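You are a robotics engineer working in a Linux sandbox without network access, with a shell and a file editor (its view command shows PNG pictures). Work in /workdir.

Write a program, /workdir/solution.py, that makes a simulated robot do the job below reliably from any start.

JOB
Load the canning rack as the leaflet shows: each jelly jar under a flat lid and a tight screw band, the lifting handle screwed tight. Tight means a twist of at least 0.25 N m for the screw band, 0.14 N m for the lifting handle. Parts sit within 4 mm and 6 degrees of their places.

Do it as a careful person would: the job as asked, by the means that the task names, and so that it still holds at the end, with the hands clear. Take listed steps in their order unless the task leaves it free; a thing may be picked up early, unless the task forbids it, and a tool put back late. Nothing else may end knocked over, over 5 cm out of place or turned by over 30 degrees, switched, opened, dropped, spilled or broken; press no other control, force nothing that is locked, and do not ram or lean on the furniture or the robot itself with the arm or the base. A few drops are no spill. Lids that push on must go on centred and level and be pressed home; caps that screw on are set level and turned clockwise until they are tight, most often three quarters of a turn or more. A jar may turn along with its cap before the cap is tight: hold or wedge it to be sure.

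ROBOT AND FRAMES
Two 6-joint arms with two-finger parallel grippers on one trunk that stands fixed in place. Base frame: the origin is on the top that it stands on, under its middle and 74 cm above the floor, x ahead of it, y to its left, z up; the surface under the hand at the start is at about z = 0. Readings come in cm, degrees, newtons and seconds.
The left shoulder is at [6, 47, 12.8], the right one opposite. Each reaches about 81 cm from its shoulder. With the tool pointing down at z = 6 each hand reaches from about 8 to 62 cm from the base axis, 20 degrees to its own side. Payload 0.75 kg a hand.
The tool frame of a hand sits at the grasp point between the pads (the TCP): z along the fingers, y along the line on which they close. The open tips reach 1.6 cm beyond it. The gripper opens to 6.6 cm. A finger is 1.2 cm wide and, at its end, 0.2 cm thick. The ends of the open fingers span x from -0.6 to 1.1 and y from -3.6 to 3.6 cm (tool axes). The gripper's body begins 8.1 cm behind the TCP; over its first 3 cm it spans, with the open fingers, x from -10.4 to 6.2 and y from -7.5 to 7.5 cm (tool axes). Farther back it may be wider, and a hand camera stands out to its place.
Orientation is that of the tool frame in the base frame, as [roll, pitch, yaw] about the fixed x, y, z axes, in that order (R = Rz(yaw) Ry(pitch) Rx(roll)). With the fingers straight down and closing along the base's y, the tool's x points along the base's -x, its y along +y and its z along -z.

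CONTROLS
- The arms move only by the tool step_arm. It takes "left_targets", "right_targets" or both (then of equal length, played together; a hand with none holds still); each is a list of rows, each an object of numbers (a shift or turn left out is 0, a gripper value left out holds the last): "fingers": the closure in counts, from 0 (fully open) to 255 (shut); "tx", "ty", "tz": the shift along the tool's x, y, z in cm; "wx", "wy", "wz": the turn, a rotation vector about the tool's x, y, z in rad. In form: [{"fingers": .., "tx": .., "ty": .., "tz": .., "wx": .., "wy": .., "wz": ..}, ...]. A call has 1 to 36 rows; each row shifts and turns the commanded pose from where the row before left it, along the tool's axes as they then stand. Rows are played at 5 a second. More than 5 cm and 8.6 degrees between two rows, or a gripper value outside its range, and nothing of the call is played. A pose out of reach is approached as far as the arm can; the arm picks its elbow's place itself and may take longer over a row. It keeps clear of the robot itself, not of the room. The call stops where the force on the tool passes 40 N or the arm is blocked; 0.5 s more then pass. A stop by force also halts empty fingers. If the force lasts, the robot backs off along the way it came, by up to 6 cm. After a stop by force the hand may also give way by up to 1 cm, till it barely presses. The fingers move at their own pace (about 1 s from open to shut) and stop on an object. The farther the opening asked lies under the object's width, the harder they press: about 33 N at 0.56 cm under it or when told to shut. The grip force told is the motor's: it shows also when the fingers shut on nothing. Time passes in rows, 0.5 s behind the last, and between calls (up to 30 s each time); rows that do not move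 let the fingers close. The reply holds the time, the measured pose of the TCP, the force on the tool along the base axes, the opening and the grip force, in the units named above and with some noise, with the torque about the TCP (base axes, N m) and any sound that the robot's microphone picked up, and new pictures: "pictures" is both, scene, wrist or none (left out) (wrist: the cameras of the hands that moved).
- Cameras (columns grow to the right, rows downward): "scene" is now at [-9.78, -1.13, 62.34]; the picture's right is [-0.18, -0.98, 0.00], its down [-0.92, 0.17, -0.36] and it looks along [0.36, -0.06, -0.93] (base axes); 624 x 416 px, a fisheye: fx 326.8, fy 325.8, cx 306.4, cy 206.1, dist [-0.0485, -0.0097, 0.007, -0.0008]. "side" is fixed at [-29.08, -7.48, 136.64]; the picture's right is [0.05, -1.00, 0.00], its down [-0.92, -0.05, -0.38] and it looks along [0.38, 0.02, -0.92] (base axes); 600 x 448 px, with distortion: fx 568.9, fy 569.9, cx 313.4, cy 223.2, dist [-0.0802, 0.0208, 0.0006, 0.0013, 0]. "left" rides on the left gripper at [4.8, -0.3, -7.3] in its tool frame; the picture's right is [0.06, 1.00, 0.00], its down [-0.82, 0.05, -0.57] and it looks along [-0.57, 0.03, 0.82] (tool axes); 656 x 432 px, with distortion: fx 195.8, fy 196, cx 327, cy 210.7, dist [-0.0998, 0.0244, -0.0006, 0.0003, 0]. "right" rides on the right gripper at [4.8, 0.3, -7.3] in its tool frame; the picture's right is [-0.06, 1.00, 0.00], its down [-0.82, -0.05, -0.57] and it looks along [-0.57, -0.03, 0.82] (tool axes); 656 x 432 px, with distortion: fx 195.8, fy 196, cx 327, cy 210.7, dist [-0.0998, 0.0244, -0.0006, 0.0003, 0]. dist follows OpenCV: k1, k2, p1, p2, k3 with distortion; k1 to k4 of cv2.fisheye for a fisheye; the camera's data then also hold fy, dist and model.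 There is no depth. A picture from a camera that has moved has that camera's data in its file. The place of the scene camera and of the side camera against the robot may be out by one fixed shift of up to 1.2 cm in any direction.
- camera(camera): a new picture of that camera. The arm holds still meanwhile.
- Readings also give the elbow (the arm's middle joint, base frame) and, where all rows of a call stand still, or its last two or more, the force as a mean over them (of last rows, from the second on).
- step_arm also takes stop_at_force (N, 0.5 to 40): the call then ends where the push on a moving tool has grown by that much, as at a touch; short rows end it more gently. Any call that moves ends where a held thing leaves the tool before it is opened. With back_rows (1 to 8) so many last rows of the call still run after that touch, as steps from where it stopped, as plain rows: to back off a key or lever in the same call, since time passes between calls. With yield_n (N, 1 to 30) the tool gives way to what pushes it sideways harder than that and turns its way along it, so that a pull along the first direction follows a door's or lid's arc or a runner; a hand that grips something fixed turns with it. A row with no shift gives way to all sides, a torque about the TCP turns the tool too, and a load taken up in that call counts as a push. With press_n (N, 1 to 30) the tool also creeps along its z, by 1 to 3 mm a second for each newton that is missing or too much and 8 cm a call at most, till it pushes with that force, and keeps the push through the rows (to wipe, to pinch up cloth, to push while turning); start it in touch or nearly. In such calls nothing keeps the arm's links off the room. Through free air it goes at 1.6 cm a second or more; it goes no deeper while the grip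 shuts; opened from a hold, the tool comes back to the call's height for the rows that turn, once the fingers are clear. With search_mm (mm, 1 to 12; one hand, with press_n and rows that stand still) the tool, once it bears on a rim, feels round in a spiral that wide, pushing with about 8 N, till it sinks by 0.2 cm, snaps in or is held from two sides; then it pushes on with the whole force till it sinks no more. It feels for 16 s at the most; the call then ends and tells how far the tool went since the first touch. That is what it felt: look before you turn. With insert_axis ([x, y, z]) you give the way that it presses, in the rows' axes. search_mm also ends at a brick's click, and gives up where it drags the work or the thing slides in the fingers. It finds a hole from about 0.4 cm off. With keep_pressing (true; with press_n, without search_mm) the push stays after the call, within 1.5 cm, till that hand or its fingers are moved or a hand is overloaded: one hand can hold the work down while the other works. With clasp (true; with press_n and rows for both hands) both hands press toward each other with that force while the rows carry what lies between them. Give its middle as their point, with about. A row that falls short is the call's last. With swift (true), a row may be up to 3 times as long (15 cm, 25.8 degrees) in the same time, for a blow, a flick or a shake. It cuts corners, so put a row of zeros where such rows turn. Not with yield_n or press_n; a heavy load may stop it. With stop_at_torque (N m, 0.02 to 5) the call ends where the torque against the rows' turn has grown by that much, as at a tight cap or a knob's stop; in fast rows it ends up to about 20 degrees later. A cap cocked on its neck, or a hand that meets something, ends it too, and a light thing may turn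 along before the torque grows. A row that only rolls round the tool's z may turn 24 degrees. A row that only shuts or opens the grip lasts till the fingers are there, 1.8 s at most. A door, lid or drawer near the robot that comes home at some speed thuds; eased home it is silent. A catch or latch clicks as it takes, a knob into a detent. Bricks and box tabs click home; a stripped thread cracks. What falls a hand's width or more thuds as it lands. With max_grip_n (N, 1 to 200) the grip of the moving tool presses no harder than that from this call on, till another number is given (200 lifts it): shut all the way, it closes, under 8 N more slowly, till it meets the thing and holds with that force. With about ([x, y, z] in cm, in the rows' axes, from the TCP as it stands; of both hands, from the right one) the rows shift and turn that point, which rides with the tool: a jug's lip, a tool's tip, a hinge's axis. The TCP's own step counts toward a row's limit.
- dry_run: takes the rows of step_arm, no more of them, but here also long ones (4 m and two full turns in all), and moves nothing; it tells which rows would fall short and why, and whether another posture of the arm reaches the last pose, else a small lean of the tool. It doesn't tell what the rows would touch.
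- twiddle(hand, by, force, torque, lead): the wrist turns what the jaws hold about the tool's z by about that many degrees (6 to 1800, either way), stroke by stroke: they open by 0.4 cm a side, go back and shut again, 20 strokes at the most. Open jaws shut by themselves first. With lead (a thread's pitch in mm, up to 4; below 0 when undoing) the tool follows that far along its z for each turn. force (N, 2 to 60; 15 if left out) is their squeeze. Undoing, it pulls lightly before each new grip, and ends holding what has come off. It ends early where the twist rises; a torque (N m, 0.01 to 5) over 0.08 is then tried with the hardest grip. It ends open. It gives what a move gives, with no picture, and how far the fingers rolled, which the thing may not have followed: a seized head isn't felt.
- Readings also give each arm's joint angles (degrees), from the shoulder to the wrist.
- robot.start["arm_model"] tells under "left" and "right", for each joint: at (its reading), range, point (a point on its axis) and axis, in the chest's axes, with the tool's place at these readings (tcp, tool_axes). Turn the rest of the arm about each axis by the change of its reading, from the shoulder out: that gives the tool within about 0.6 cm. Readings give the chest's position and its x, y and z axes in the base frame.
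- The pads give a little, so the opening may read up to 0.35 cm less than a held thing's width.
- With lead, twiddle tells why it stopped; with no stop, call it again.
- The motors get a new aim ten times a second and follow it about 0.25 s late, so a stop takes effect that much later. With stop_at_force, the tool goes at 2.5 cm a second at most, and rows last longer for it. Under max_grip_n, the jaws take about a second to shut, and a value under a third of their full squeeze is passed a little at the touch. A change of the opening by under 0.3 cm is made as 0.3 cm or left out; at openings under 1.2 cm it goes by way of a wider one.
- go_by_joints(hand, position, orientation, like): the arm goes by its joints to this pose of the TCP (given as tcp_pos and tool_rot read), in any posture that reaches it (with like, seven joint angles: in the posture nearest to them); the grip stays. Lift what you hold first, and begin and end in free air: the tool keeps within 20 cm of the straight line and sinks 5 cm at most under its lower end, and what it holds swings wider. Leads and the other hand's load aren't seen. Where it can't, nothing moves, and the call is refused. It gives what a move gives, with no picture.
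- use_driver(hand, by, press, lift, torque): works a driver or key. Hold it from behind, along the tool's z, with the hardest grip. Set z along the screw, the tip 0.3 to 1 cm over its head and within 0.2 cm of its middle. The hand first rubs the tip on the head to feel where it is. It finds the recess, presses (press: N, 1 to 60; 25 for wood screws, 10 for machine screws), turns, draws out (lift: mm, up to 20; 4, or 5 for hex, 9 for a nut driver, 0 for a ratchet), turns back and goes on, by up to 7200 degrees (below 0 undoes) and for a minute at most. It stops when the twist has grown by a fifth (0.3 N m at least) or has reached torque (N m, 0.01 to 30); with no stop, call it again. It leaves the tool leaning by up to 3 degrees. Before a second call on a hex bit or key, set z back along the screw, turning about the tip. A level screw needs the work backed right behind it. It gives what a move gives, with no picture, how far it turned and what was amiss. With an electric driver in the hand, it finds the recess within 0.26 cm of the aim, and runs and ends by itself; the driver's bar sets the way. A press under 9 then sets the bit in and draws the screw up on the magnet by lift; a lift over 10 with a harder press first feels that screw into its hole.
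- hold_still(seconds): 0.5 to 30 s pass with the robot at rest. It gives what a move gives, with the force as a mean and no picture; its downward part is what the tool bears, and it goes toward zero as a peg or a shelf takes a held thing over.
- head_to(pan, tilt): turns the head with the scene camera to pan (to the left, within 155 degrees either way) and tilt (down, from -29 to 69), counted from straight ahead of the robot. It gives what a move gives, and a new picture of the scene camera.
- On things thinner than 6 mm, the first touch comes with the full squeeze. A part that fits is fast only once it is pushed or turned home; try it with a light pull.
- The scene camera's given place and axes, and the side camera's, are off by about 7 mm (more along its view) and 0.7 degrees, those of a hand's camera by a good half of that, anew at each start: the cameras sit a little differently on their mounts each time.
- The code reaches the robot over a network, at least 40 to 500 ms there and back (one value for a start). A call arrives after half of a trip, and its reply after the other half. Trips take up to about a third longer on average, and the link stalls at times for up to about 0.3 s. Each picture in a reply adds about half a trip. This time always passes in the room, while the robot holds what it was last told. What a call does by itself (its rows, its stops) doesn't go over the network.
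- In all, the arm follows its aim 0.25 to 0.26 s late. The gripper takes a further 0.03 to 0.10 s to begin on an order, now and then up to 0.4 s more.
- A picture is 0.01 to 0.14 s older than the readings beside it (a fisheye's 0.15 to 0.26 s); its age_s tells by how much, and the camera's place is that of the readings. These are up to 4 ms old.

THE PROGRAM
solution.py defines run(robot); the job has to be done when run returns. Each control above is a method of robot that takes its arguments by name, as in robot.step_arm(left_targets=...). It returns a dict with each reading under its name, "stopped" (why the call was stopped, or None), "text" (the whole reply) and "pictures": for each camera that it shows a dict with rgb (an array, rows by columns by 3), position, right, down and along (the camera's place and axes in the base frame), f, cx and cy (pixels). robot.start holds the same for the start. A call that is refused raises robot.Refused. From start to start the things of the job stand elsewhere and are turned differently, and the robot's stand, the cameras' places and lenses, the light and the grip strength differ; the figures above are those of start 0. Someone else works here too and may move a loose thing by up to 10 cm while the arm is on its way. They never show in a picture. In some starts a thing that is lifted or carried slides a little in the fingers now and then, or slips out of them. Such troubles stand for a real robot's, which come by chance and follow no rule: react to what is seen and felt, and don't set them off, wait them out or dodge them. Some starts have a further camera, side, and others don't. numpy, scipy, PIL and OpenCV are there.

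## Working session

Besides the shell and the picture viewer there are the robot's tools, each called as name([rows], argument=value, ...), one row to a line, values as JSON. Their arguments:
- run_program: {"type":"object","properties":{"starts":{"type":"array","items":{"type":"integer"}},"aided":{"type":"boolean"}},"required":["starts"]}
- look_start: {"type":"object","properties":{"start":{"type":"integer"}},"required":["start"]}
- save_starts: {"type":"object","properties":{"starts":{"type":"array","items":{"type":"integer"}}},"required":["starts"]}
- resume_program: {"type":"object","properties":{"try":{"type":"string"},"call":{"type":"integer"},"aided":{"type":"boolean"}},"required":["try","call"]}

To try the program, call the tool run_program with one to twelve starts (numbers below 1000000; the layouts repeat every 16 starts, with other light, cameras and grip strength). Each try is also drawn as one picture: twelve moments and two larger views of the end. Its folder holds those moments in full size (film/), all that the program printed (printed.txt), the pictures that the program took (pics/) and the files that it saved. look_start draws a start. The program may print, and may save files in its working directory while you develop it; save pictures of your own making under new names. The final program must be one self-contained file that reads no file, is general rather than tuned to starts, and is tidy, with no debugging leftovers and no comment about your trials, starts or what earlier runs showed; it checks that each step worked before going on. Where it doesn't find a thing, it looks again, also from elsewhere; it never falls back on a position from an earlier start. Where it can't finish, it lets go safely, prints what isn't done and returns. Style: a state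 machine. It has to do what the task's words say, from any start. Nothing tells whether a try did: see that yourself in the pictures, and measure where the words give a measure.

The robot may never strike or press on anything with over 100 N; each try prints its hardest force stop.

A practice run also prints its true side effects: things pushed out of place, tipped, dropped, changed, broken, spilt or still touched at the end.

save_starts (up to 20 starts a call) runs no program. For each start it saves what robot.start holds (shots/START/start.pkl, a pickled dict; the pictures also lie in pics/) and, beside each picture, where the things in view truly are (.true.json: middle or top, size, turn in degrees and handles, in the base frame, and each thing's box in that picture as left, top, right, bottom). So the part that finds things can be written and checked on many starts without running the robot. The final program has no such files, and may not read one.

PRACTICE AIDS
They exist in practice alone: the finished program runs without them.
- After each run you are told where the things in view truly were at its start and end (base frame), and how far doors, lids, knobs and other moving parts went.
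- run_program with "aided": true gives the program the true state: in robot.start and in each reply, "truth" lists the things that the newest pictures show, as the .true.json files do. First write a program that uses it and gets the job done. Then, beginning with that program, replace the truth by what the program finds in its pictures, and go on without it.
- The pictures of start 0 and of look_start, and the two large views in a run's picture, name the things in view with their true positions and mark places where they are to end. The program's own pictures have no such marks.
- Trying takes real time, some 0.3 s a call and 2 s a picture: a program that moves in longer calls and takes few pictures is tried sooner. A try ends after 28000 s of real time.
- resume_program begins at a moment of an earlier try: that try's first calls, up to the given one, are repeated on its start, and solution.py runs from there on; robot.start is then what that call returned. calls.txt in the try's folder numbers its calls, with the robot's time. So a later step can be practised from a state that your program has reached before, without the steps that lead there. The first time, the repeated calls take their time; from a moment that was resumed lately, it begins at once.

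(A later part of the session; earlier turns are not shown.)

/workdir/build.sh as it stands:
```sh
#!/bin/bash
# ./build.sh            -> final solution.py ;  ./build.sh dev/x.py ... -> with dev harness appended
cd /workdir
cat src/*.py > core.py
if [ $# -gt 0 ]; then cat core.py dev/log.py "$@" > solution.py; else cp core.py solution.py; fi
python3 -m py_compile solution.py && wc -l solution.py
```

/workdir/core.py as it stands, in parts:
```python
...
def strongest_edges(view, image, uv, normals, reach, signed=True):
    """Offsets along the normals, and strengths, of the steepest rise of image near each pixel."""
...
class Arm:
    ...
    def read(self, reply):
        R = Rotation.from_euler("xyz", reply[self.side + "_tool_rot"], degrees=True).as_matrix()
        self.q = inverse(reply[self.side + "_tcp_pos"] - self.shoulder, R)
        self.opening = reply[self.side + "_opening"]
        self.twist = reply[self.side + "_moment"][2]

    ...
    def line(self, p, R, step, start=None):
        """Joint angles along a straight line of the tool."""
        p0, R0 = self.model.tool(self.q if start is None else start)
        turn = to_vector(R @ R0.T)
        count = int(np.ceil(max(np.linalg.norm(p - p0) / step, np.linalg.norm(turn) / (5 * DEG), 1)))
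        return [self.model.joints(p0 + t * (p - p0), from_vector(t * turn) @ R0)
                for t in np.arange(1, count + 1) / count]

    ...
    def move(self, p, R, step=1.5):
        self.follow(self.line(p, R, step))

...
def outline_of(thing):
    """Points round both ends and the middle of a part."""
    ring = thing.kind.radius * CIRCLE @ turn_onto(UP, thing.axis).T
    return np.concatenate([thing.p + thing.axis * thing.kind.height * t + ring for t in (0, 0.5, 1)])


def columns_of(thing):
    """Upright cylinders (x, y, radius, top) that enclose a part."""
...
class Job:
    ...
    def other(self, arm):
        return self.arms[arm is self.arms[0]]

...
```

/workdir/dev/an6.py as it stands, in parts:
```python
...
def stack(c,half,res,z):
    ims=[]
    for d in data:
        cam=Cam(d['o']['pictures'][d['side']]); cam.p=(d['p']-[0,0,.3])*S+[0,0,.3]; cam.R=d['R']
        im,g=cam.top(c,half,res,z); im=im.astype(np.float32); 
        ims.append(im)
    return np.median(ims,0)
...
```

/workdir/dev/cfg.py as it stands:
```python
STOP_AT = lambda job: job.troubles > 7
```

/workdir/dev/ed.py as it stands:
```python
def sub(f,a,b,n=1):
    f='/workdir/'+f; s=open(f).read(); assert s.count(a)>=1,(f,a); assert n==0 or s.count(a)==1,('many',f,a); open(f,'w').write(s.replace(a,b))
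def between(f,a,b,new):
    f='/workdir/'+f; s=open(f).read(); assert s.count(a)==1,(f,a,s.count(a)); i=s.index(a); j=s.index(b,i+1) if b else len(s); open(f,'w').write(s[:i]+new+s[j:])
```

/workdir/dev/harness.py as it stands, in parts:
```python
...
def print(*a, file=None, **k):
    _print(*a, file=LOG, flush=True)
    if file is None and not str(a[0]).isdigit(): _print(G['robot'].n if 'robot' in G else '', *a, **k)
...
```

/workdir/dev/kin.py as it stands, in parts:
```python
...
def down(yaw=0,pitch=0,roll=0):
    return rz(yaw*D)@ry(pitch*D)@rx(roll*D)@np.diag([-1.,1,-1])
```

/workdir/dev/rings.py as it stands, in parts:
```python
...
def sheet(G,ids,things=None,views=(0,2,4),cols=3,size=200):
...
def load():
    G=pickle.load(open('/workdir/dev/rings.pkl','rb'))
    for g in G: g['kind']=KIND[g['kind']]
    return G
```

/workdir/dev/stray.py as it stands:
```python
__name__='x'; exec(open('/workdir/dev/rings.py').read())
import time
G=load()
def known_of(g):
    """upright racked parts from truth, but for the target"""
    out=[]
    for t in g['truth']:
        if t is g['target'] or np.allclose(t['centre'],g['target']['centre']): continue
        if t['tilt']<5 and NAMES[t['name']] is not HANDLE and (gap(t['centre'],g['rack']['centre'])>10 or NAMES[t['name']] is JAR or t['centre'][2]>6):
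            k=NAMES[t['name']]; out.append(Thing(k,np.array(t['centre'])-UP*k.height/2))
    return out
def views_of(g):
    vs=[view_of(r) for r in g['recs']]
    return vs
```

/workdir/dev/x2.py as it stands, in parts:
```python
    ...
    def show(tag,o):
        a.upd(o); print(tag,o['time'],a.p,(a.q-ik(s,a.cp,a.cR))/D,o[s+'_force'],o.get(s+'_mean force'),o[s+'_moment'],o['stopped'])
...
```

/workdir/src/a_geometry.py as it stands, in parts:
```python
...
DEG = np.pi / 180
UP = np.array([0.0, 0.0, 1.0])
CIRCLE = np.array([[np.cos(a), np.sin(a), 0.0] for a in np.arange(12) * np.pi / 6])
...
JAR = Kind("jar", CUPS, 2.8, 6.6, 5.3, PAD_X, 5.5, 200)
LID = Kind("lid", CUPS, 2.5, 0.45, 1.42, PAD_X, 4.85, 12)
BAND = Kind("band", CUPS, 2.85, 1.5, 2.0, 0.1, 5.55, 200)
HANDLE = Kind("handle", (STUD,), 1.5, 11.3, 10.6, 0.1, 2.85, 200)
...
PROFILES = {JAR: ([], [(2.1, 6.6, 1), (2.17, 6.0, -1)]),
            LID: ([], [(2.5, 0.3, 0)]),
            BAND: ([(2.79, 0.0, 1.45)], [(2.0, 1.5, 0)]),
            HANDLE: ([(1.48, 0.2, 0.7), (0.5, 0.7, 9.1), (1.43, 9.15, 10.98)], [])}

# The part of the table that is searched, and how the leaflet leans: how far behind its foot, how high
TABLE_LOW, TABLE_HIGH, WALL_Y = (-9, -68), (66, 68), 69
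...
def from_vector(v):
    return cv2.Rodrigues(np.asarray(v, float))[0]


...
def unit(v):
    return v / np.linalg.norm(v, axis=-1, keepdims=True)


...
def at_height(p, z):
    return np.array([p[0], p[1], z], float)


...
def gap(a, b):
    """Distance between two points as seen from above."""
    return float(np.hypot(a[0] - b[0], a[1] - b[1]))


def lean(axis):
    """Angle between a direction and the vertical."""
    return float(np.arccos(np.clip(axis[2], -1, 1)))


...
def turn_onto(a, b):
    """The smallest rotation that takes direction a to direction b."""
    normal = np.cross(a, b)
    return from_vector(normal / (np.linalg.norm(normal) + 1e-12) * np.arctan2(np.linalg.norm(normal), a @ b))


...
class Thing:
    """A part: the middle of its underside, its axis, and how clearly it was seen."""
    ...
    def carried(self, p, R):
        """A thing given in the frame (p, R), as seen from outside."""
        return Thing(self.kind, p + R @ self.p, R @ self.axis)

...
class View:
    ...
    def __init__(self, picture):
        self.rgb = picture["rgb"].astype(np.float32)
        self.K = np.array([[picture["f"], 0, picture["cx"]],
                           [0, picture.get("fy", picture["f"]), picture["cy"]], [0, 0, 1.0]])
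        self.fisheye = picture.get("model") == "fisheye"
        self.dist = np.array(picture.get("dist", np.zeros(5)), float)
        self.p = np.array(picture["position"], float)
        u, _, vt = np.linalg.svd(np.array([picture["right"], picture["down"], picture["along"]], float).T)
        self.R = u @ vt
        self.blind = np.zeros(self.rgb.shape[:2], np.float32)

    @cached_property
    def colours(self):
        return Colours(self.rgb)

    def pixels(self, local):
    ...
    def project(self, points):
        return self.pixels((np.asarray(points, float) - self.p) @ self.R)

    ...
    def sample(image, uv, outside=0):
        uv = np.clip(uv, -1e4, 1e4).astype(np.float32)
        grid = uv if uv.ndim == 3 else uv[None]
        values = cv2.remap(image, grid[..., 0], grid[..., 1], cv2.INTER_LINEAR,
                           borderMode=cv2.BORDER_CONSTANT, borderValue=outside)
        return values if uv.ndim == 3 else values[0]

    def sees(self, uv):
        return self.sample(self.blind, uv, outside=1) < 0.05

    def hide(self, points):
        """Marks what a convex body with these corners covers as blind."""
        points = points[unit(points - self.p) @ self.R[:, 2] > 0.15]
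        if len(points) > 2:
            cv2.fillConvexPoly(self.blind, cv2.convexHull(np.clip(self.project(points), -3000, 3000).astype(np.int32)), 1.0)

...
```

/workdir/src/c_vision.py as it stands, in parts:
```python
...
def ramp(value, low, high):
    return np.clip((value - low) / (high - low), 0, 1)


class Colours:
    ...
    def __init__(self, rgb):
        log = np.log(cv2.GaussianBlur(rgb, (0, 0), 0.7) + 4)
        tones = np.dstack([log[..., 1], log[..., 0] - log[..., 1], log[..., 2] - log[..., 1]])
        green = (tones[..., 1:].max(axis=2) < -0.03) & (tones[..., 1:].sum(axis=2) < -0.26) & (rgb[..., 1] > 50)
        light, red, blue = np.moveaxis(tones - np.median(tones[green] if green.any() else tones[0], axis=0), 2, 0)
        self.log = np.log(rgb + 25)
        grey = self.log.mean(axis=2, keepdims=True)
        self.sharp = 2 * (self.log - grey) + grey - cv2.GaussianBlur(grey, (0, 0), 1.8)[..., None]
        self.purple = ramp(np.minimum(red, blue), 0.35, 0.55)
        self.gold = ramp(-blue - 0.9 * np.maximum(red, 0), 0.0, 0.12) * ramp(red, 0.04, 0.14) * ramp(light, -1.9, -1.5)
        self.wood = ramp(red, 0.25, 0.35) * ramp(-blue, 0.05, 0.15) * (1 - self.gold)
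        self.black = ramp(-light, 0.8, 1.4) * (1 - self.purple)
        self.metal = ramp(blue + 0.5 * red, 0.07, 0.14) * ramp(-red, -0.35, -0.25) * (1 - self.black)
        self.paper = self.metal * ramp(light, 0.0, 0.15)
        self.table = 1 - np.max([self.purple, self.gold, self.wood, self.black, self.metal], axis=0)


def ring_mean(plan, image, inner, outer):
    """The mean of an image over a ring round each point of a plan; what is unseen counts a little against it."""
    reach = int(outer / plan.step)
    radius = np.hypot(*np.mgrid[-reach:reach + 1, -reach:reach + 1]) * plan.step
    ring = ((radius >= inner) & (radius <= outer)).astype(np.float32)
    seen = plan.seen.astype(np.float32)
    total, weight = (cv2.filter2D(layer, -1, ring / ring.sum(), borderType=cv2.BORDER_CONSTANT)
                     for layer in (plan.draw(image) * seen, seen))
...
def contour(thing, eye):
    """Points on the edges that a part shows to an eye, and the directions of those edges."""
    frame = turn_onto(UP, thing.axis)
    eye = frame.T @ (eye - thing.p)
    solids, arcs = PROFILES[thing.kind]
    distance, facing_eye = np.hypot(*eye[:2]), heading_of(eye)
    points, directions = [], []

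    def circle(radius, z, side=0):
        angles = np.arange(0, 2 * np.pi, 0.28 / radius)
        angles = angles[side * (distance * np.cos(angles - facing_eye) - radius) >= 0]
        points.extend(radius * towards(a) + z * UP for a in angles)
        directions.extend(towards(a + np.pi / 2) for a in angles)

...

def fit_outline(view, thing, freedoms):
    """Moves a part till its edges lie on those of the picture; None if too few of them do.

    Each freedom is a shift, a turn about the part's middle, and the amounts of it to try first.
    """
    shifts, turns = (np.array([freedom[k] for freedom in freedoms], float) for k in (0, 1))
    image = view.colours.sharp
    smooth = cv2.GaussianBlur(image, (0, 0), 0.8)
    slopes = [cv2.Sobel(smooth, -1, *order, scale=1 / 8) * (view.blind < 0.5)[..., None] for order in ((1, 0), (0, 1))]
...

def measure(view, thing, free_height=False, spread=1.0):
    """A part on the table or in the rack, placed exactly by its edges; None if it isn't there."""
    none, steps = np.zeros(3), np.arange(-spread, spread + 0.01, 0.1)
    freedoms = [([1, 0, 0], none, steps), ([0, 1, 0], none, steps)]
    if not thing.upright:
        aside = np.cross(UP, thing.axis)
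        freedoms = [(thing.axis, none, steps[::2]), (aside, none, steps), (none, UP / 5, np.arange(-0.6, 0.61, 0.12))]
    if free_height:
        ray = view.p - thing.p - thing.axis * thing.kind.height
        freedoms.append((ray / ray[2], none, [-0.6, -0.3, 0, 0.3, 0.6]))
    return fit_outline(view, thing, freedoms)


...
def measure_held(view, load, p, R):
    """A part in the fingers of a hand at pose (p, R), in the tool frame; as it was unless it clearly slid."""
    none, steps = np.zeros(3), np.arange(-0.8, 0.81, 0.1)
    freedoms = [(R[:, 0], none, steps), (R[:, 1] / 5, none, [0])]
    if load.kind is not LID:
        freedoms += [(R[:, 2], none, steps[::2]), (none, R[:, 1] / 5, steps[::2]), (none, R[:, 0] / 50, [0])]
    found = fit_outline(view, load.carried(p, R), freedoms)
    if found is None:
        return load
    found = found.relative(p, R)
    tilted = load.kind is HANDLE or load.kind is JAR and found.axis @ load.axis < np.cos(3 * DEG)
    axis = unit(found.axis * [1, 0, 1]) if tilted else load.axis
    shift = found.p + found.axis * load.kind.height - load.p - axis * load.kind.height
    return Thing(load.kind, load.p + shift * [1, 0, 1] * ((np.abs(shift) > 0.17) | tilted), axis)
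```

```bash
cd /workdir; cat > /tmp/e.py <<'E'
exec(open('/workdir/dev/ed.py').read())
# ---- View: screens
sub('src/a_geometry.py','''        self.blind = np.zeros(self.rgb.shape[:2], np.float32)

    @cached''','''        self.blind = np.zeros(self.rgb.shape[:2], np.float32)
        self.screens = []

    @cached''')
sub('src/a_geometry.py','''    def hide(self, points):''','''    def in_sight(self, points):
        """Which points are in the picture and not behind one of its screens, upright cylinders (x, y, radius, top)."""
        clear, rays = self.sees(self.project(points)), self.p - points
        for x, y, radius, top in self.screens:
            offset = [x, y] - points[..., :2]
            nearest = (offset * rays[..., :2]).sum(axis=-1) / ((rays[..., :2] ** 2).sum(axis=-1) + 1e-9)
            along = np.clip(nearest, 0, (top - points[..., 2]) / rays[..., 2])
            clear &= (points[..., 2] > top) | (np.linalg.norm(offset - along[..., None] * rays[..., :2], axis=-1) > radius)
        return clear

    def hide(self, points):''')
sub('src/a_geometry.py','''# The part of the table that is searched''','''TIPPED_JAR = ([(2.5, 0.4, 4.9), (2.17, 4.9, 6.2)], [])

# Rings (radius, height) on which the parts show their colours
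COLOURED = {JAR: ((1.6, 1.5), (1.6, 3.5), (1.4, 5.5)), LID: ((0.7, 0.25), (1.5, 0.25), (2.2, 0.25)),
            BAND: ((2.2, 1.3), (2.6, 1.3)), HANDLE: ((0.8, 9.6), (0.8, 10.6))}

# The part of the table that is searched''')
sub('src/c_vision.py','''        self.table = 1 - np.max([self.purple, self.gold, self.wood, self.black, self.metal], axis=0)
''','''        self.table = 1 - np.max([self.purple, self.gold, self.wood, self.black, self.metal], axis=0)
        self.of = {JAR: ramp(red, 0.1, 0.18) * ramp(blue, 0.06, 0.13) * ramp(-light, 0.2, 0.5), BAND: self.gold,
                   LID: 1 - self.purple - self.gold - self.wood, HANDLE: self.black}
        self.cream = ramp(red - blue, -0.04, 0.0) * ramp(light, -0.5, -0.2)

    @cached_property
    def slopes(self):
        smooth = cv2.GaussianBlur(self.sharp, (0, 0), 0.8)
        return [cv2.Sobel(smooth, -1, *order, scale=1 / 8) for order in ((1, 0), (0, 1))]
''')
sub('src/c_vision.py','''    solids, arcs = PROFILES[thing.kind]
''','''    solids, arcs = TIPPED_JAR if thing.kind is JAR and lean(thing.axis) > 50 * DEG else PROFILES[thing.kind]
''')
between('src/c_vision.py','def fit_outline(view','def measure(view','''class Outline:
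    """The edges of a part as a view should show them."""

    def __init__(self, view, thing):
        self.view, (self.points, directions) = view, contour(thing, view.p)
        self.uv, self.shown = view.project(self.points), view.in_sight(self.points)
        self.normals = unit(view.project(self.points + 0.01 * directions) - self.uv) @ np.array([[0, 1], [-1, 0]])

    def support(self, uv):
        """How clearly the picture has edges that run the same way at these pixels."""
        view, nx, ny = self.view, self.normals[:, :1], self.normals[:, 1:]
        dx, dy = (view.sample(slope, uv) for slope in view.colours.slopes)
        excess = np.linalg.norm(dx * nx + dy * ny, axis=2) - 1.5 * np.linalg.norm(dx * ny - dy * nx, axis=2)
        return np.tanh(np.maximum(excess, 0) / 0.025) * view.sees(uv) * self.shown

    def pull(self, reach):
        """A function that tells how far the points, once moved, lie from the edges within reach."""
        offset, strength = strongest_edges(self.view, self.view.colours.sharp, self.uv, self.normals, reach, signed=False)
        weight = np.tanh(strength / 0.025) * self.shown
        return lambda move: weight * (((self.view.project(move(self.points)) - self.uv) * self.normals).sum(axis=1) - offset)


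def fit_outline(views, thing, freedoms):
    """Moves a part till its edges lie on those of the pictures, and scores how many of them do.

    Each freedom is a shift, a turn about the part's middle, and the amounts of it to try first.
    """
    shifts, turns = (np.array([freedom[k] for freedom in freedoms], float) for k in (0, 1))

    def mover(x):
        return lambda points: points + x @ shifts + (points - thing.middle) @ (from_vector(x @ turns) - np.eye(3)).T

    def posed(x):
        return Thing(thing.kind, mover(x)(thing.p), from_vector(x @ turns) @ thing.axis)

    trials, merits = np.stack(np.meshgrid(*(freedom[2] for freedom in freedoms)), -1).reshape(-1, 1, len(freedoms)), 0
    for outline in (Outline(view, thing) for view in views):
        points = outline.points + trials @ shifts + np.cross(trials @ turns, outline.points - thing.middle)
        merits = merits + outline.support(outline.view.project(points)).sum(axis=1)
    thing = posed(trials[np.argmax(merits), 0])
    for reach in (3, 2, 1.5):
        pulls = [Outline(view, thing).pull(reach) for view in views]
        thing = posed(least_squares(lambda x: np.concatenate([x] + [pull(mover(x)) for pull in pulls]),
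                                    np.zeros(len(freedoms)), loss="cauchy", f_scale=0.6).x)
    outlines, aside = [Outline(view, thing) for view in views], np.array([-1.0, 0.0, 1.0])[:, None, None]
    near = sum(outline.support(outline.uv + outline.normals * aside).max(axis=0).sum() for outline in outlines)
    shown = np.concatenate([outline.shown for outline in outlines])
    thing.score, thing.measured = near / max(shown.sum(), 0.6 * len(shown)), True
    return thing


def coloured_points(thing):
    rings = np.concatenate([radius * CIRCLE + z * UP for radius, z in COLOURED[thing.kind]])
    return thing.p + rings @ turn_onto(UP, thing.axis).T


def share_of(images, views, points):
    """The mean of the views' images over those of some points that they show."""
    shown = [view.sample(image, view.project(points))[view.in_sight(points)] for view, image in zip(views, images)]
    return np.concatenate(shown).sum() / max(sum(map(len, shown)), 6)


def confirmed(view, thing):
    """The fitted part if enough of its edges are there and, for a lid or a band, its colour; else None."""
    least = {LID: 0.88, BAND: 0.4}.get(thing.kind, -1)
    return thing if thing.score > 0.6 and share_of([view.colours.of[thing.kind]], [view], coloured_points(thing)) > least else None


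''')
sub('src/c_vision.py','    return fit_outline(view, thing, freedoms)','    return confirmed(view, fit_outline([view], thing, freedoms))')
sub('src/c_vision.py','found = fit_outline(view, load.carried(p, R), freedoms)','found = confirmed(view, fit_outline([view], load.carried(p, R), freedoms))')
open('/workdir/src/c_vision.py','a').write('''

# ---------------------------------------------------------------- a part that lies anyhow

def directions(count):
    """Directions spread evenly over the sphere, from straight up to straight down."""
    z, turn = np.linspace(1, -1, count), np.arange(count) * np.pi * (3 - np.sqrt(5))
    return np.c_[np.sqrt(1 - z * z) * np.cos(turn), np.sqrt(1 - z * z) * np.sin(turn), z]


def gather(views, kind, points, tangents):
    """What several views show at points in space: edges along each of the tangents, and the colour of a kind."""
    edges, colour, count = np.zeros((len(tangents), *points.shape[:2]), np.float32), 0, 0
    for view in views:
        dx, dy = view.colours.slopes
        xx, xy, yy = (cv2.GaussianBlur((a * b).sum(axis=2), (0, 0), 1.0) for a, b in ((dx, dx), (dx, dy), (dy, dy)))
        uv, shown = view.project(points), view.in_sight(points)
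        even, odd = view.sample(xx - yy, uv), view.sample(2 * xy, uv)
        turn, strength = np.arctan2(odd, even) / 2, np.tanh(np.hypot(even, odd) ** 0.5 / 0.03) * shown
        across = np.stack([np.cos(turn), np.sin(turn)], -1)
        normals = np.stack([((view.project(points + step) - uv) * across).sum(axis=2) for step in 0.01 * np.eye(3)], -1)
        slant = np.tensordot(tangents.astype(np.float32), unit(normals + 1e-9).astype(np.float32), (1, 2))
        edges += strength * np.maximum(1 - slant * slant * 6, 0)
        colour, count = colour + view.sample(view.colours.of[kind], uv) * shown, count + shown
    count = count.astype(np.float32)
    return (edges + 0.3) / (count + 1), (colour + 0.5) / (count + 1)


def rough_poses(views, kind, centre):
    """The poses round centre in which the edges and the colour of a kind suit the views best."""
    step, margin = 0.3, int(max(kind.radius + 0.6, kind.height / 2 + 0.6) / 0.3)
    size, tangents = np.array([50, 50, 36]), directions(120)[:60]
    origin = at_height(centre, 0) - step * np.array([25, 25, 0])
    index = np.stack(np.meshgrid(*(np.arange(-margin * (k < 2), size[k] + margin) for k in range(3)), indexing="ij"), -1)
    edges, colour = gather(views, kind, (origin + step * index).reshape(len(index), -1, 3), tangents)
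    layers = np.pad(np.r_[edges, [colour]].reshape(-1, *index.shape[:3]), ((0, 0), (0, 0), (0, 0), (margin, 0)))
    best, best_axis = np.zeros(size), np.zeros((*size, 3))

    def mean_at(points, numbers):
        corners = np.round(points / step).astype(int) + margin
        return sum(layers[n, i:i + size[0], j:j + size[1], k:k + size[2]] for n, (i, j, k) in zip(numbers, corners)) / len(corners)

    for axis in directions(400)[:200 if kind is LID else 400]:
        thing = Thing(kind, -axis * kind.height / 2, axis)
        points, ways = (values[::2] for values in contour(thing, 20 * UP))
        rings = coloured_points(thing)[::2]
        score = mean_at(points, np.abs(ways @ tangents.T).argmax(axis=1)) * (0.3 + mean_at(rings, [-1] * len(rings)))
        score[..., :max(int(-outline_of(thing)[:, 2].min() / step - 1.5), 0)] = 0
        best_axis[score > best], best = axis, np.maximum(best, score)
    tops = sorted(map(tuple, np.argwhere(best == ndimage.maximum_filter(best, 5))), key=lambda top: -best[top])[:6]
    return [Thing(kind, origin + step * np.array(top) - best_axis[top] * kind.height / 2, best_axis[top]) for top in tops]


def find_stray(views, kind, centre):
    """The part of a kind that several views show most clearly near centre, however it lies."""
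    fits, none = [], np.zeros(3)
    for guess in rough_poses(views, kind, centre):
        for sign in (1,) if kind is LID else (1, -1):
            thing, frame = Thing(kind, guess.middle - sign * guess.axis * kind.height / 2, sign * guess.axis), turn_onto(UP, guess.axis).T
            freedoms = [(way, none, [-0.2, 0, 0.2]) for way in frame] + [(none, way / 3, [-0.3, 0, 0.3]) for way in frame[:2]]
            thing = fit_outline(views, thing, freedoms)
            thing.colour = share_of([view.colours.of[kind] for view in views], views, coloured_points(thing))
            fits.append(thing)
    return fits
''')
E
python3 /tmp/e.py; ./build.sh dev/harness.py dev/cfg.py
cat > /tmp/a.py <<'E'
exec(open('/workdir/dev/stray.py').read())
res={}
ids=[int(a) for a in sys.argv[2:]] or range(int(sys.argv[1]),len(G),2)
for i in ids:
    g=G[i]; t=g['target']; c=np.array(t['centre']); vs=views_of(g)
    for v in vs: v.screens=[col for k in known_of(g) for col in columns_of(k) if gap(col,c)<16]
    centre=g['point'] if gap(g['point'],c)<6 else c+[2,-1,0]
    t0=time.time(); fits=find_stray(vs,g['kind'],centre); dt=time.time()-t0
    fits.sort(key=lambda f:-f.score*(0.3+f.colour)); res[i]=[plain for plain in [(f.p,f.axis,f.score,f.colour) for f in fits]]
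    f=fits[0]; other=next((o for o in fits if np.linalg.norm(o.middle-f.middle)>1.5),f); flip=next((o for o in fits if np.linalg.norm(o.middle-f.middle)<1.5 and o.axis@f.axis<0),f)
    print(i,g['kind'].name,'off %.0f'%gap(g['point'],c),'err',f.middle-c,'tilt %.0f/%.0f'%(lean(f.axis)/DEG,t['tilt']),'score %.2f col %.2f'%(f.score,f.colour),'flip %.2f'%flip.score,'other %.2f %.2f'%(other.score,other.colour),'%.0fs'%dt,flush=True)
pickle.dump(res,open('/tmp/res%s.pkl'%sys.argv[1],'wb'))
E
export OMP_NUM_THREADS=1 OPENBLAS_NUM_THREADS=1; python3 /tmp/a.py 0 > /tmp/o0 2>&1 & python3 /tmp/a.py 1 > /tmp/o1 2>&1; wait; cat /tmp/o0 /tmp/o1 | sort -k2,2 -k1,1n
```

```text
2139 solution.py
                         ~~~~~~~~~~^^^^^^^^^^^^^^^^^^^^^
                         ~~~~~~~~~~^^^^^^^^^^^^^^^^^^^^^
  File "/tmp/a.py", line 8, in <module>
  File "/tmp/a.py", line 8, in <module>
  File "<string>", line 861, in mean_at
  File "<string>", line 861, in mean_at
  File "<string>", line 867, in rough_poses
  File "<string>", line 867, in rough_poses
  File "<string>", line 877, in find_stray
  File "<string>", line 877, in find_stray
Traceback (most recent call last):
Traceback (most recent call last):
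3 band off 3 err [ 0.07  0.02 -0.2 ] tilt 173/180 score 1.00 col 0.93 flip 0.99 other 0.46 0.00 5s
4 band off 5 err [-0.05  0.04 -0.72] tilt 5/170 score 0.97 col 0.70 flip 0.99 other 0.36 0.00 5s
5 band off 0 err [-0.17  0.07 -0.06] tilt 1/0 score 0.97 col 0.76 flip 0.92 other 0.34 0.00 5s
6 band off 4 err [ 0.15  0.1  -0.02] tilt 1/0 score 1.00 col 0.65 flip 0.94 other 0.40 0.33 4s
    t0=time.time(); fits=find_stray(vs,g['kind'],centre); dt=time.time()-t0
    t0=time.time(); fits=find_stray(vs,g['kind'],centre); dt=time.time()-t0
0 lid off 1 err [-0.12  0.05  0.07] tilt 2/0 score 0.89 col 1.00 flip 0.89 other 0.70 1.00 3s
1 lid off 1 err [-0.14  0.11  0.1 ] tilt 12/13 score 0.96 col 1.00 flip 0.96 other 0.74 1.00 3s
2 lid off 3 err [2.85 7.03 0.52] tilt 12/0 score 0.98 col 1.00 flip 0.98 other 0.96 1.00 3s
ValueError: operands could not be broadcast together with shapes (50,50,22) (50,50,17) 
ValueError: operands could not be broadcast together with shapes (50,50,22) (50,50,17) 
```

```bash
cd /workdir; python3 - <<'E'
exec(open('/workdir/dev/ed.py').read())
sub('src/c_vision.py','int(max(kind.radius + 0.6, kind.height / 2 + 0.6) / 0.3)','int(np.hypot(kind.radius, kind.height / 2) / 0.3) + 2')
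E
./build.sh dev/harness.py dev/cfg.py; cp /tmp/a.py dev/evalstray.py
cat > dev/es.sh <<'E'
cd /workdir; export OMP_NUM_THREADS=1 OPENBLAS_NUM_THREADS=1; python3 dev/evalstray.py 0 > /tmp/o0 2>&1 & python3 dev/evalstray.py 1 > /tmp/o1 2>&1; wait; cat /tmp/o0 /tmp/o1 | sort -k2,2 -k1,1n
E
bash dev/es.sh
```

```text
2139 solution.py
                         ~~~~~~~~~~^^^^^^^^^^^^^^^^^^^^^
                         ~~~~~~~~~~^^^^^^^^^^^^^^^^^^^^^
  File "/workdir/dev/evalstray.py", line 8, in <module>
  File "/workdir/dev/evalstray.py", line 8, in <module>
  File "<string>", line 861, in mean_at
  File "<string>", line 861, in mean_at
  File "<string>", line 867, in rough_poses
  File "<string>", line 867, in rough_poses
  File "<string>", line 877, in find_stray
  File "<string>", line 877, in find_stray
Traceback (most recent call last):
Traceback (most recent call last):
3 band off 3 err [ 0.07  0.02 -0.2 ] tilt 173/180 score 1.00 col 0.93 flip 0.99 other 0.46 0.00 5s
4 band off 5 err [-0.05  0.04 -0.72] tilt 5/170 score 0.97 col 0.70 flip 0.99 other 0.36 0.00 5s
5 band off 0 err [-0.17  0.07 -0.06] tilt 1/0 score 0.97 col 0.76 flip 0.92 other 0.34 0.00 5s
6 band off 4 err [ 0.15  0.1  -0.02] tilt 1/0 score 1.00 col 0.65 flip 0.94 other 0.40 0.33 5s
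    t0=time.time(); fits=find_stray(vs,g['kind'],centre); dt=time.time()-t0
    t0=time.time(); fits=find_stray(vs,g['kind'],centre); dt=time.time()-t0
0 lid off 1 err [-0.12  0.05  0.07] tilt 2/0 score 0.89 col 1.00 flip 0.89 other 0.70 1.00 3s
1 lid off 1 err [-0.14  0.11  0.1 ] tilt 12/13 score 0.96 col 1.00 flip 0.96 other 0.74 1.00 3s
2 lid off 3 err [2.85 7.03 0.52] tilt 12/0 score 0.98 col 1.00 flip 0.98 other 0.96 1.00 3s
ValueError: operands could not be broadcast together with shapes (50,50,25) (50,50,20) 
ValueError: operands could not be broadcast together with shapes (50,50,25) (50,50,20) 
```

```bash
cd /workdir; python3 - <<'E'
exec(open('/workdir/dev/ed.py').read())
sub('src/a_geometry.py','''    normal = np.cross(a, b)
    return from_vector(normal / (np.linalg.norm(normal) + 1e-12) * np.arctan2(np.linalg.norm(normal), a @ b))''','''    normal = np.cross(a, b) + [1e-12, 0, 0]
    return from_vector(unit(normal) * np.arctan2(np.linalg.norm(normal), a @ b))''')
E
./build.sh dev/harness.py dev/cfg.py; bash dev/es.sh
```

```text
2139 solution.py
3 band off 3 err [ 0.07  0.02 -0.2 ] tilt 173/180 score 1.00 col 0.93 flip 0.99 other 0.46 0.00 5s
4 band off 5 err [-0.05  0.04 -0.72] tilt 5/170 score 0.97 col 0.70 flip 0.99 other 0.36 0.00 5s
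5 band off 0 err [-0.17  0.07 -0.06] tilt 1/0 score 0.97 col 0.76 flip 0.93 other 0.38 0.00 5s
6 band off 4 err [ 0.15  0.1  -0.02] tilt 1/0 score 1.00 col 0.65 flip 0.94 other 0.40 0.33 4s
13 band off 4 err [-0.18 -0.1  -0.07] tilt 3/0 score 1.00 col 0.68 flip 0.96 other 0.54 0.01 4s
14 band off 5 err [-0.1  -0.03 -0.62] tilt 13/180 score 0.99 col 0.77 flip 0.99 other 0.31 0.38 3s
15 band off 5 err [-0.12 -0.14 -0.15] tilt 135/137 score 0.94 col 0.98 flip 0.84 other 0.61 0.16 5s
16 band off 4 err [-0.28 -0.01  0.1 ] tilt 176/180 score 1.00 col 0.93 flip 1.00 other 0.54 0.01 4s
20 band off 1 err [-0.04  0.05 -0.07] tilt 1/0 score 0.98 col 0.77 flip 0.92 other 0.32 0.00 5s
21 band off 3 err [-0.06  0.07 -0.15] tilt 175/180 score 1.00 col 0.99 flip 0.98 other 0.45 0.03 5s
22 band off 3 err [-0.03  0.13 -0.16] tilt 1/0 score 1.00 col 0.79 flip 0.97 other 0.58 0.05 5s
34 band off 4 err [ 0.58 -0.31 -0.12] tilt 2/0 score 1.00 col 0.74 flip 0.97 other 0.55 0.67 4s
40 band off 2 err [ 0.24 -0.18  0.05] tilt 89/90 score 0.85 col 0.79 flip 0.79 other 0.32 0.79 5s
41 band off 4 err [-0.15 -0.02 -0.09] tilt 176/180 score 1.00 col 0.76 flip 0.98 other 0.31 0.08 5s
42 band off 9 err [ 0.12 -0.4  -0.24] tilt 171/174 score 1.00 col 0.99 flip 0.99 other 0.44 0.26 5s
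43 band off 6 err [-0.37 -0.15  0.02] tilt 0/0 score 1.00 col 0.90 flip 0.97 other 0.38 0.03 4s
51 band off 4 err [-0.46  0.08 -0.31] tilt 155/161 score 0.98 col 0.92 flip 0.95 other 0.50 0.23 4s
52 band off 2 err [ 8.36 -7.95 -0.76] tilt 160/36 score 0.95 col 0.98 flip 0.88 other 0.99 0.91 5s
53 band off 3 err [-0.58  0.24 -0.09] tilt 1/0 score 1.00 col 0.71 flip 0.95 other 0.40 0.00 4s
54 band off 4 err [-0.46  0.01 -0.66] tilt 9/174 score 0.98 col 0.78 flip 0.99 other 0.39 0.24 5s
17 handle off 6 err [ 0.09 -0.24  0.18] tilt 96/95 score 0.75 col 0.63 flip 0.64 other 0.56 0.50 6s
44 handle off 11 err [ 0.59 -0.21 -0.22] tilt 88/90 score 0.81 col 0.83 flip 0.68 other 0.51 0.79 5s
55 handle off 11 err [-0.57  0.31 -0.07] tilt 91/90 score 0.83 col 0.85 flip 0.65 other 0.46 0.81 5s
7 jar off 1 err [ 0.12 -0.26 -0.07] tilt 1/0 score 1.00 col 0.76 flip 0.97 other 0.58 0.68 4s
8 jar off 16 err [0.12 0.39 0.68] tilt 111/92 score 0.70 col 0.70 flip 0.54 other 0.46 0.60 5s
27 jar off 7 err [ 0.92 -0.15 -0.14] tilt 99/92 score 0.75 col 0.86 flip 0.67 other 0.61 0.23 5s
28 jar off 18 err [ 0.65 -0.19  0.31] tilt 92/92 score 0.86 col 0.71 flip 0.74 other 0.65 0.56 5s
29 jar off 25 err [ 0.94 -0.1  -0.31] tilt 89/92 score 0.37 col 0.79 flip 0.32 other 0.31 0.57 5s
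35 jar off 12 err [-0.22  0.06 -0.22] tilt 100/92 score 0.83 col 0.84 flip 0.72 other 0.43 0.47 5s
45 jar off 9 err [-0.36  0.32 -0.17] tilt 105/90 score 0.81 col 0.88 flip 0.65 other 0.40 0.49 5s
46 jar off 21 err [-0.55 -0.07  0.24] tilt 117/92 score 0.58 col 0.72 flip 0.58 other 0.89 0.20 5s
0 lid off 1 err [-0.12  0.05  0.07] tilt 2/0 score 0.89 col 1.00 flip 0.89 other 0.70 1.00 3s
1 lid off 1 err [-0.14  0.11  0.1 ] tilt 12/13 score 0.96 col 1.00 flip 0.96 other 0.74 1.00 3s
2 lid off 3 err [2.85 7.03 0.52] tilt 12/0 score 0.98 col 1.00 flip 0.98 other 0.96 1.00 3s
9 lid off 3 err [2.41 3.36 1.16] tilt 33/47 score 0.80 col 1.00 flip 0.80 other 0.79 1.00 2s
10 lid off 4 err [-0.21 -0.22  0.27] tilt 1/0 score 0.96 col 1.00 flip 0.96 other 0.84 1.00 2s
11 lid off 3 err [-0.16 -0.15  0.04] tilt 10/0 score 0.81 col 1.00 flip 0.81 other 0.80 1.00 3s
12 lid off 6 err [-0.11 -0.21 -0.02] tilt 1/180 score 0.95 col 1.00 flip 0.95 other 0.95 1.00 2s
18 lid off 4 err [-0.06  0.11  0.03] tilt 7/0 score 0.94 col 1.00 flip 0.94 other 0.94 1.00 3s
19 lid off 0 err [-0.04  0.03  0.11] tilt 2/0 score 0.94 col 1.00 flip 0.94 other 0.98 0.79 3s
23 lid off 5 err [-0.06  0.15 -0.11] tilt 45/48 score 0.81 col 1.00 flip 0.81 other 0.65 1.00 3s
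24 lid off 2 err [0.17 0.22 0.11] tilt 10/12 score 1.00 col 1.00 flip 1.00 other 0.59 0.98 2s
25 lid off 0 err [0.28 0.2  0.08] tilt 2/0 score 0.99 col 1.00 flip 0.99 other 0.93 1.00 2s
26 lid off 2 err [0.35 0.22 0.17] tilt 8/10 score 0.99 col 1.00 flip 0.99 other 0.96 1.00 3s
30 lid off 5 err [ 0.7  -0.69 -0.14] tilt 1/180 score 0.97 col 1.00 flip 0.97 other 0.69 1.00 2s
31 lid off 0 err [ 0.51 -0.61  0.08] tilt 7/9 score 0.97 col 1.00 flip 0.97 other 0.71 1.00 2s
32 lid off 1 err [ 0.62 -0.47  0.15] tilt 1/0 score 0.97 col 1.00 flip 0.97 other 0.69 1.00 2s
33 lid off 4 err [7.24 5.66 0.5 ] tilt 2/13 score 0.95 col 1.00 flip 0.95 other 0.93 1.00 2s
36 lid off 8 err [-0.03 -0.33  0.07] tilt 4/4 score 0.97 col 1.00 flip 0.97 other 0.77 1.00 3s
37 lid off 3 err [-0.16 -0.31  0.17] tilt 1/0 score 1.00 col 1.00 flip 1.00 other 0.75 1.00 2s
38 lid off 8 err [-0.05 -0.03 -0.18] tilt 2/180 score 0.96 col 1.00 flip 0.96 other 0.65 1.00 2s
39 lid off 0 err [-0.22 -0.26  0.09] tilt 11/11 score 0.97 col 1.00 flip 0.97 other 0.57 0.90 2s
47 lid off 3 err [-0.65  0.24 -0.27] tilt 42/137 score 0.83 col 1.00 flip 0.83 other 0.75 1.00 2s
48 lid off 2 err [-0.57  0.08  0.13] tilt 15/16 score 0.94 col 1.00 flip 0.94 other 0.76 1.00 2s
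49 lid off 1 err [-0.52  0.13  0.09] tilt 10/12 score 0.99 col 1.00 flip 0.99 other 0.97 1.00 2s
50 lid off 0 err [-0.53  0.09  0.11] tilt 8/11 score 0.94 col 1.00 flip 0.94 other 0.62 0.95 2s
```

```bash
cd /workdir; cat > /tmp/a.py <<'E'
exec(open('/workdir/dev/stray.py').read())
res={**pickle.load(open('/tmp/res0.pkl','rb')),**pickle.load(open('/tmp/res1.pkl','rb'))}
ids=[27,28,35,45,8]
sheet(G,ids,{i:[Thing(G[i]['kind'],*res[i][0][:2])] for i in ids},views=range(6),cols=1,size=250)
E
python3 /tmp/a.py
```

```text
(no output)
```

View /tmp/m.png

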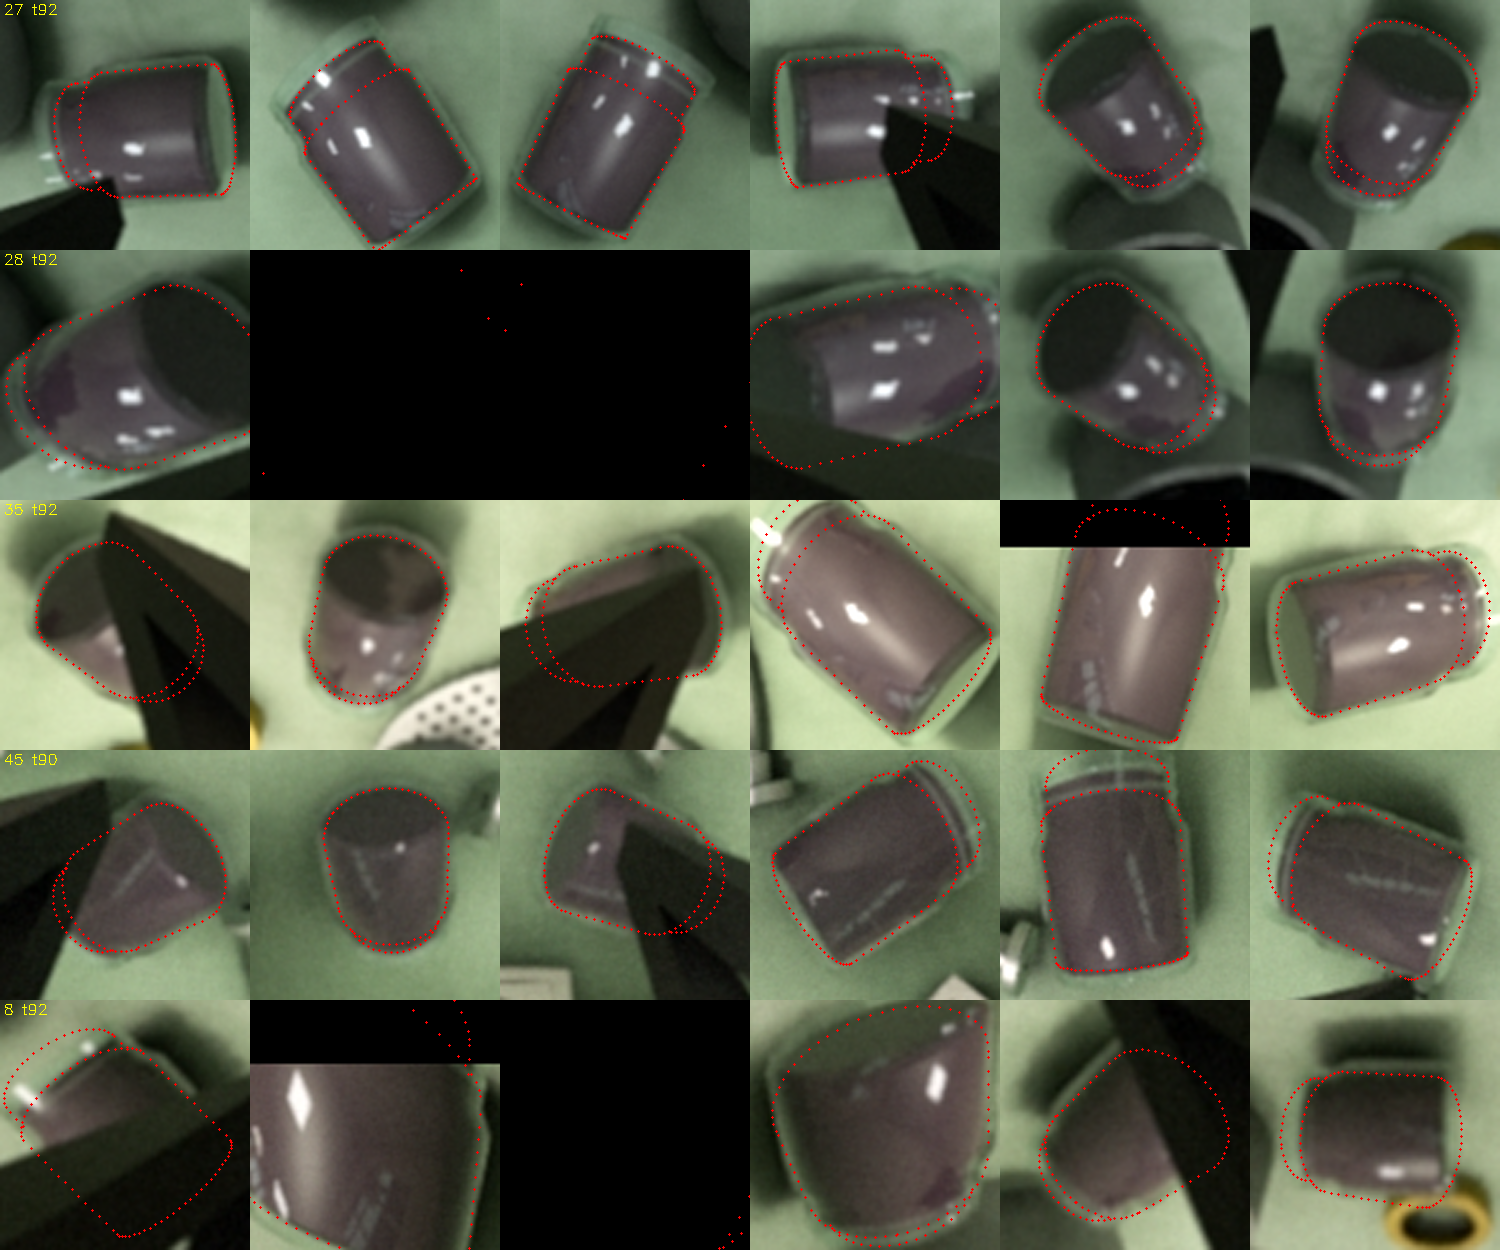

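```bash
cd /workdir; cat > /tmp/a.py <<'E'
exec(open('/workdir/dev/stray.py').read())
import matplotlib; 
E
cat > /tmp/a.py <<'E'
exec(open('/workdir/dev/stray.py').read())
res={**pickle.load(open('/tmp/res0.pkl','rb')),**pickle.load(open('/tmp/res1.pkl','rb'))}
# mean picture of the jar's axial section, from views near square to the axis
tiles=[]
for i in [27,28,35,45]:
    g=G[i]; p,ax=res[i][0][:2]; h=unit(ax*[1,1,0]); ax=unit(h-UP*0.035); mid=p+res[i][0][1]*3.3
    off={27:[.6,-.5,0],28:[.6,-.5,0],45:[-.55,.15,0],35:[0,0,0]}[i]; mid=np.array(g['target']['centre'])+off
    vs=sorted(views_of(g),key=lambda v:abs(unit(v.p-mid)@ax)+2*(1-v.sees(v.project(mid+CIRCLE*3)).mean()))[:2]
    for v in vs:
        side=unit(np.cross(ax,v.p-mid)); a,b=np.meshgrid(np.arange(-4,4,0.025),np.arange(-4.5,4.5,0.025))
        im=v.sample(v.rgb,v.project(mid+a[...,None]*side-b[...,None]*ax))[...,::-1].astype(np.uint8).copy()
        for z in range(0,8): y=int((4.5-(z-3.3))/0.025); cv2.line(im,(0,y),(25,y),(0,0,255),1); cv2.putText(im,str(z),(28,y+4),0,0.4,(0,0,255),1)
        for r in (-3,-2,2,3): x=int((4+r)/0.025); cv2.line(im,(x,0),(x,20),(0,0,255),1)
        cv2.putText(im,'%d %.0f'%(i,np.arcsin(unit(v.p-mid)@ax)/DEG),(120,15),0,0.5,(0,255,255),1); tiles.append(im)
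cv2.imwrite('/tmp/m.png',np.vstack([np.hstack(tiles[:4]),np.hstack(tiles[4:])]))
E
python3 /tmp/a.py
```

```text
(no output)
```

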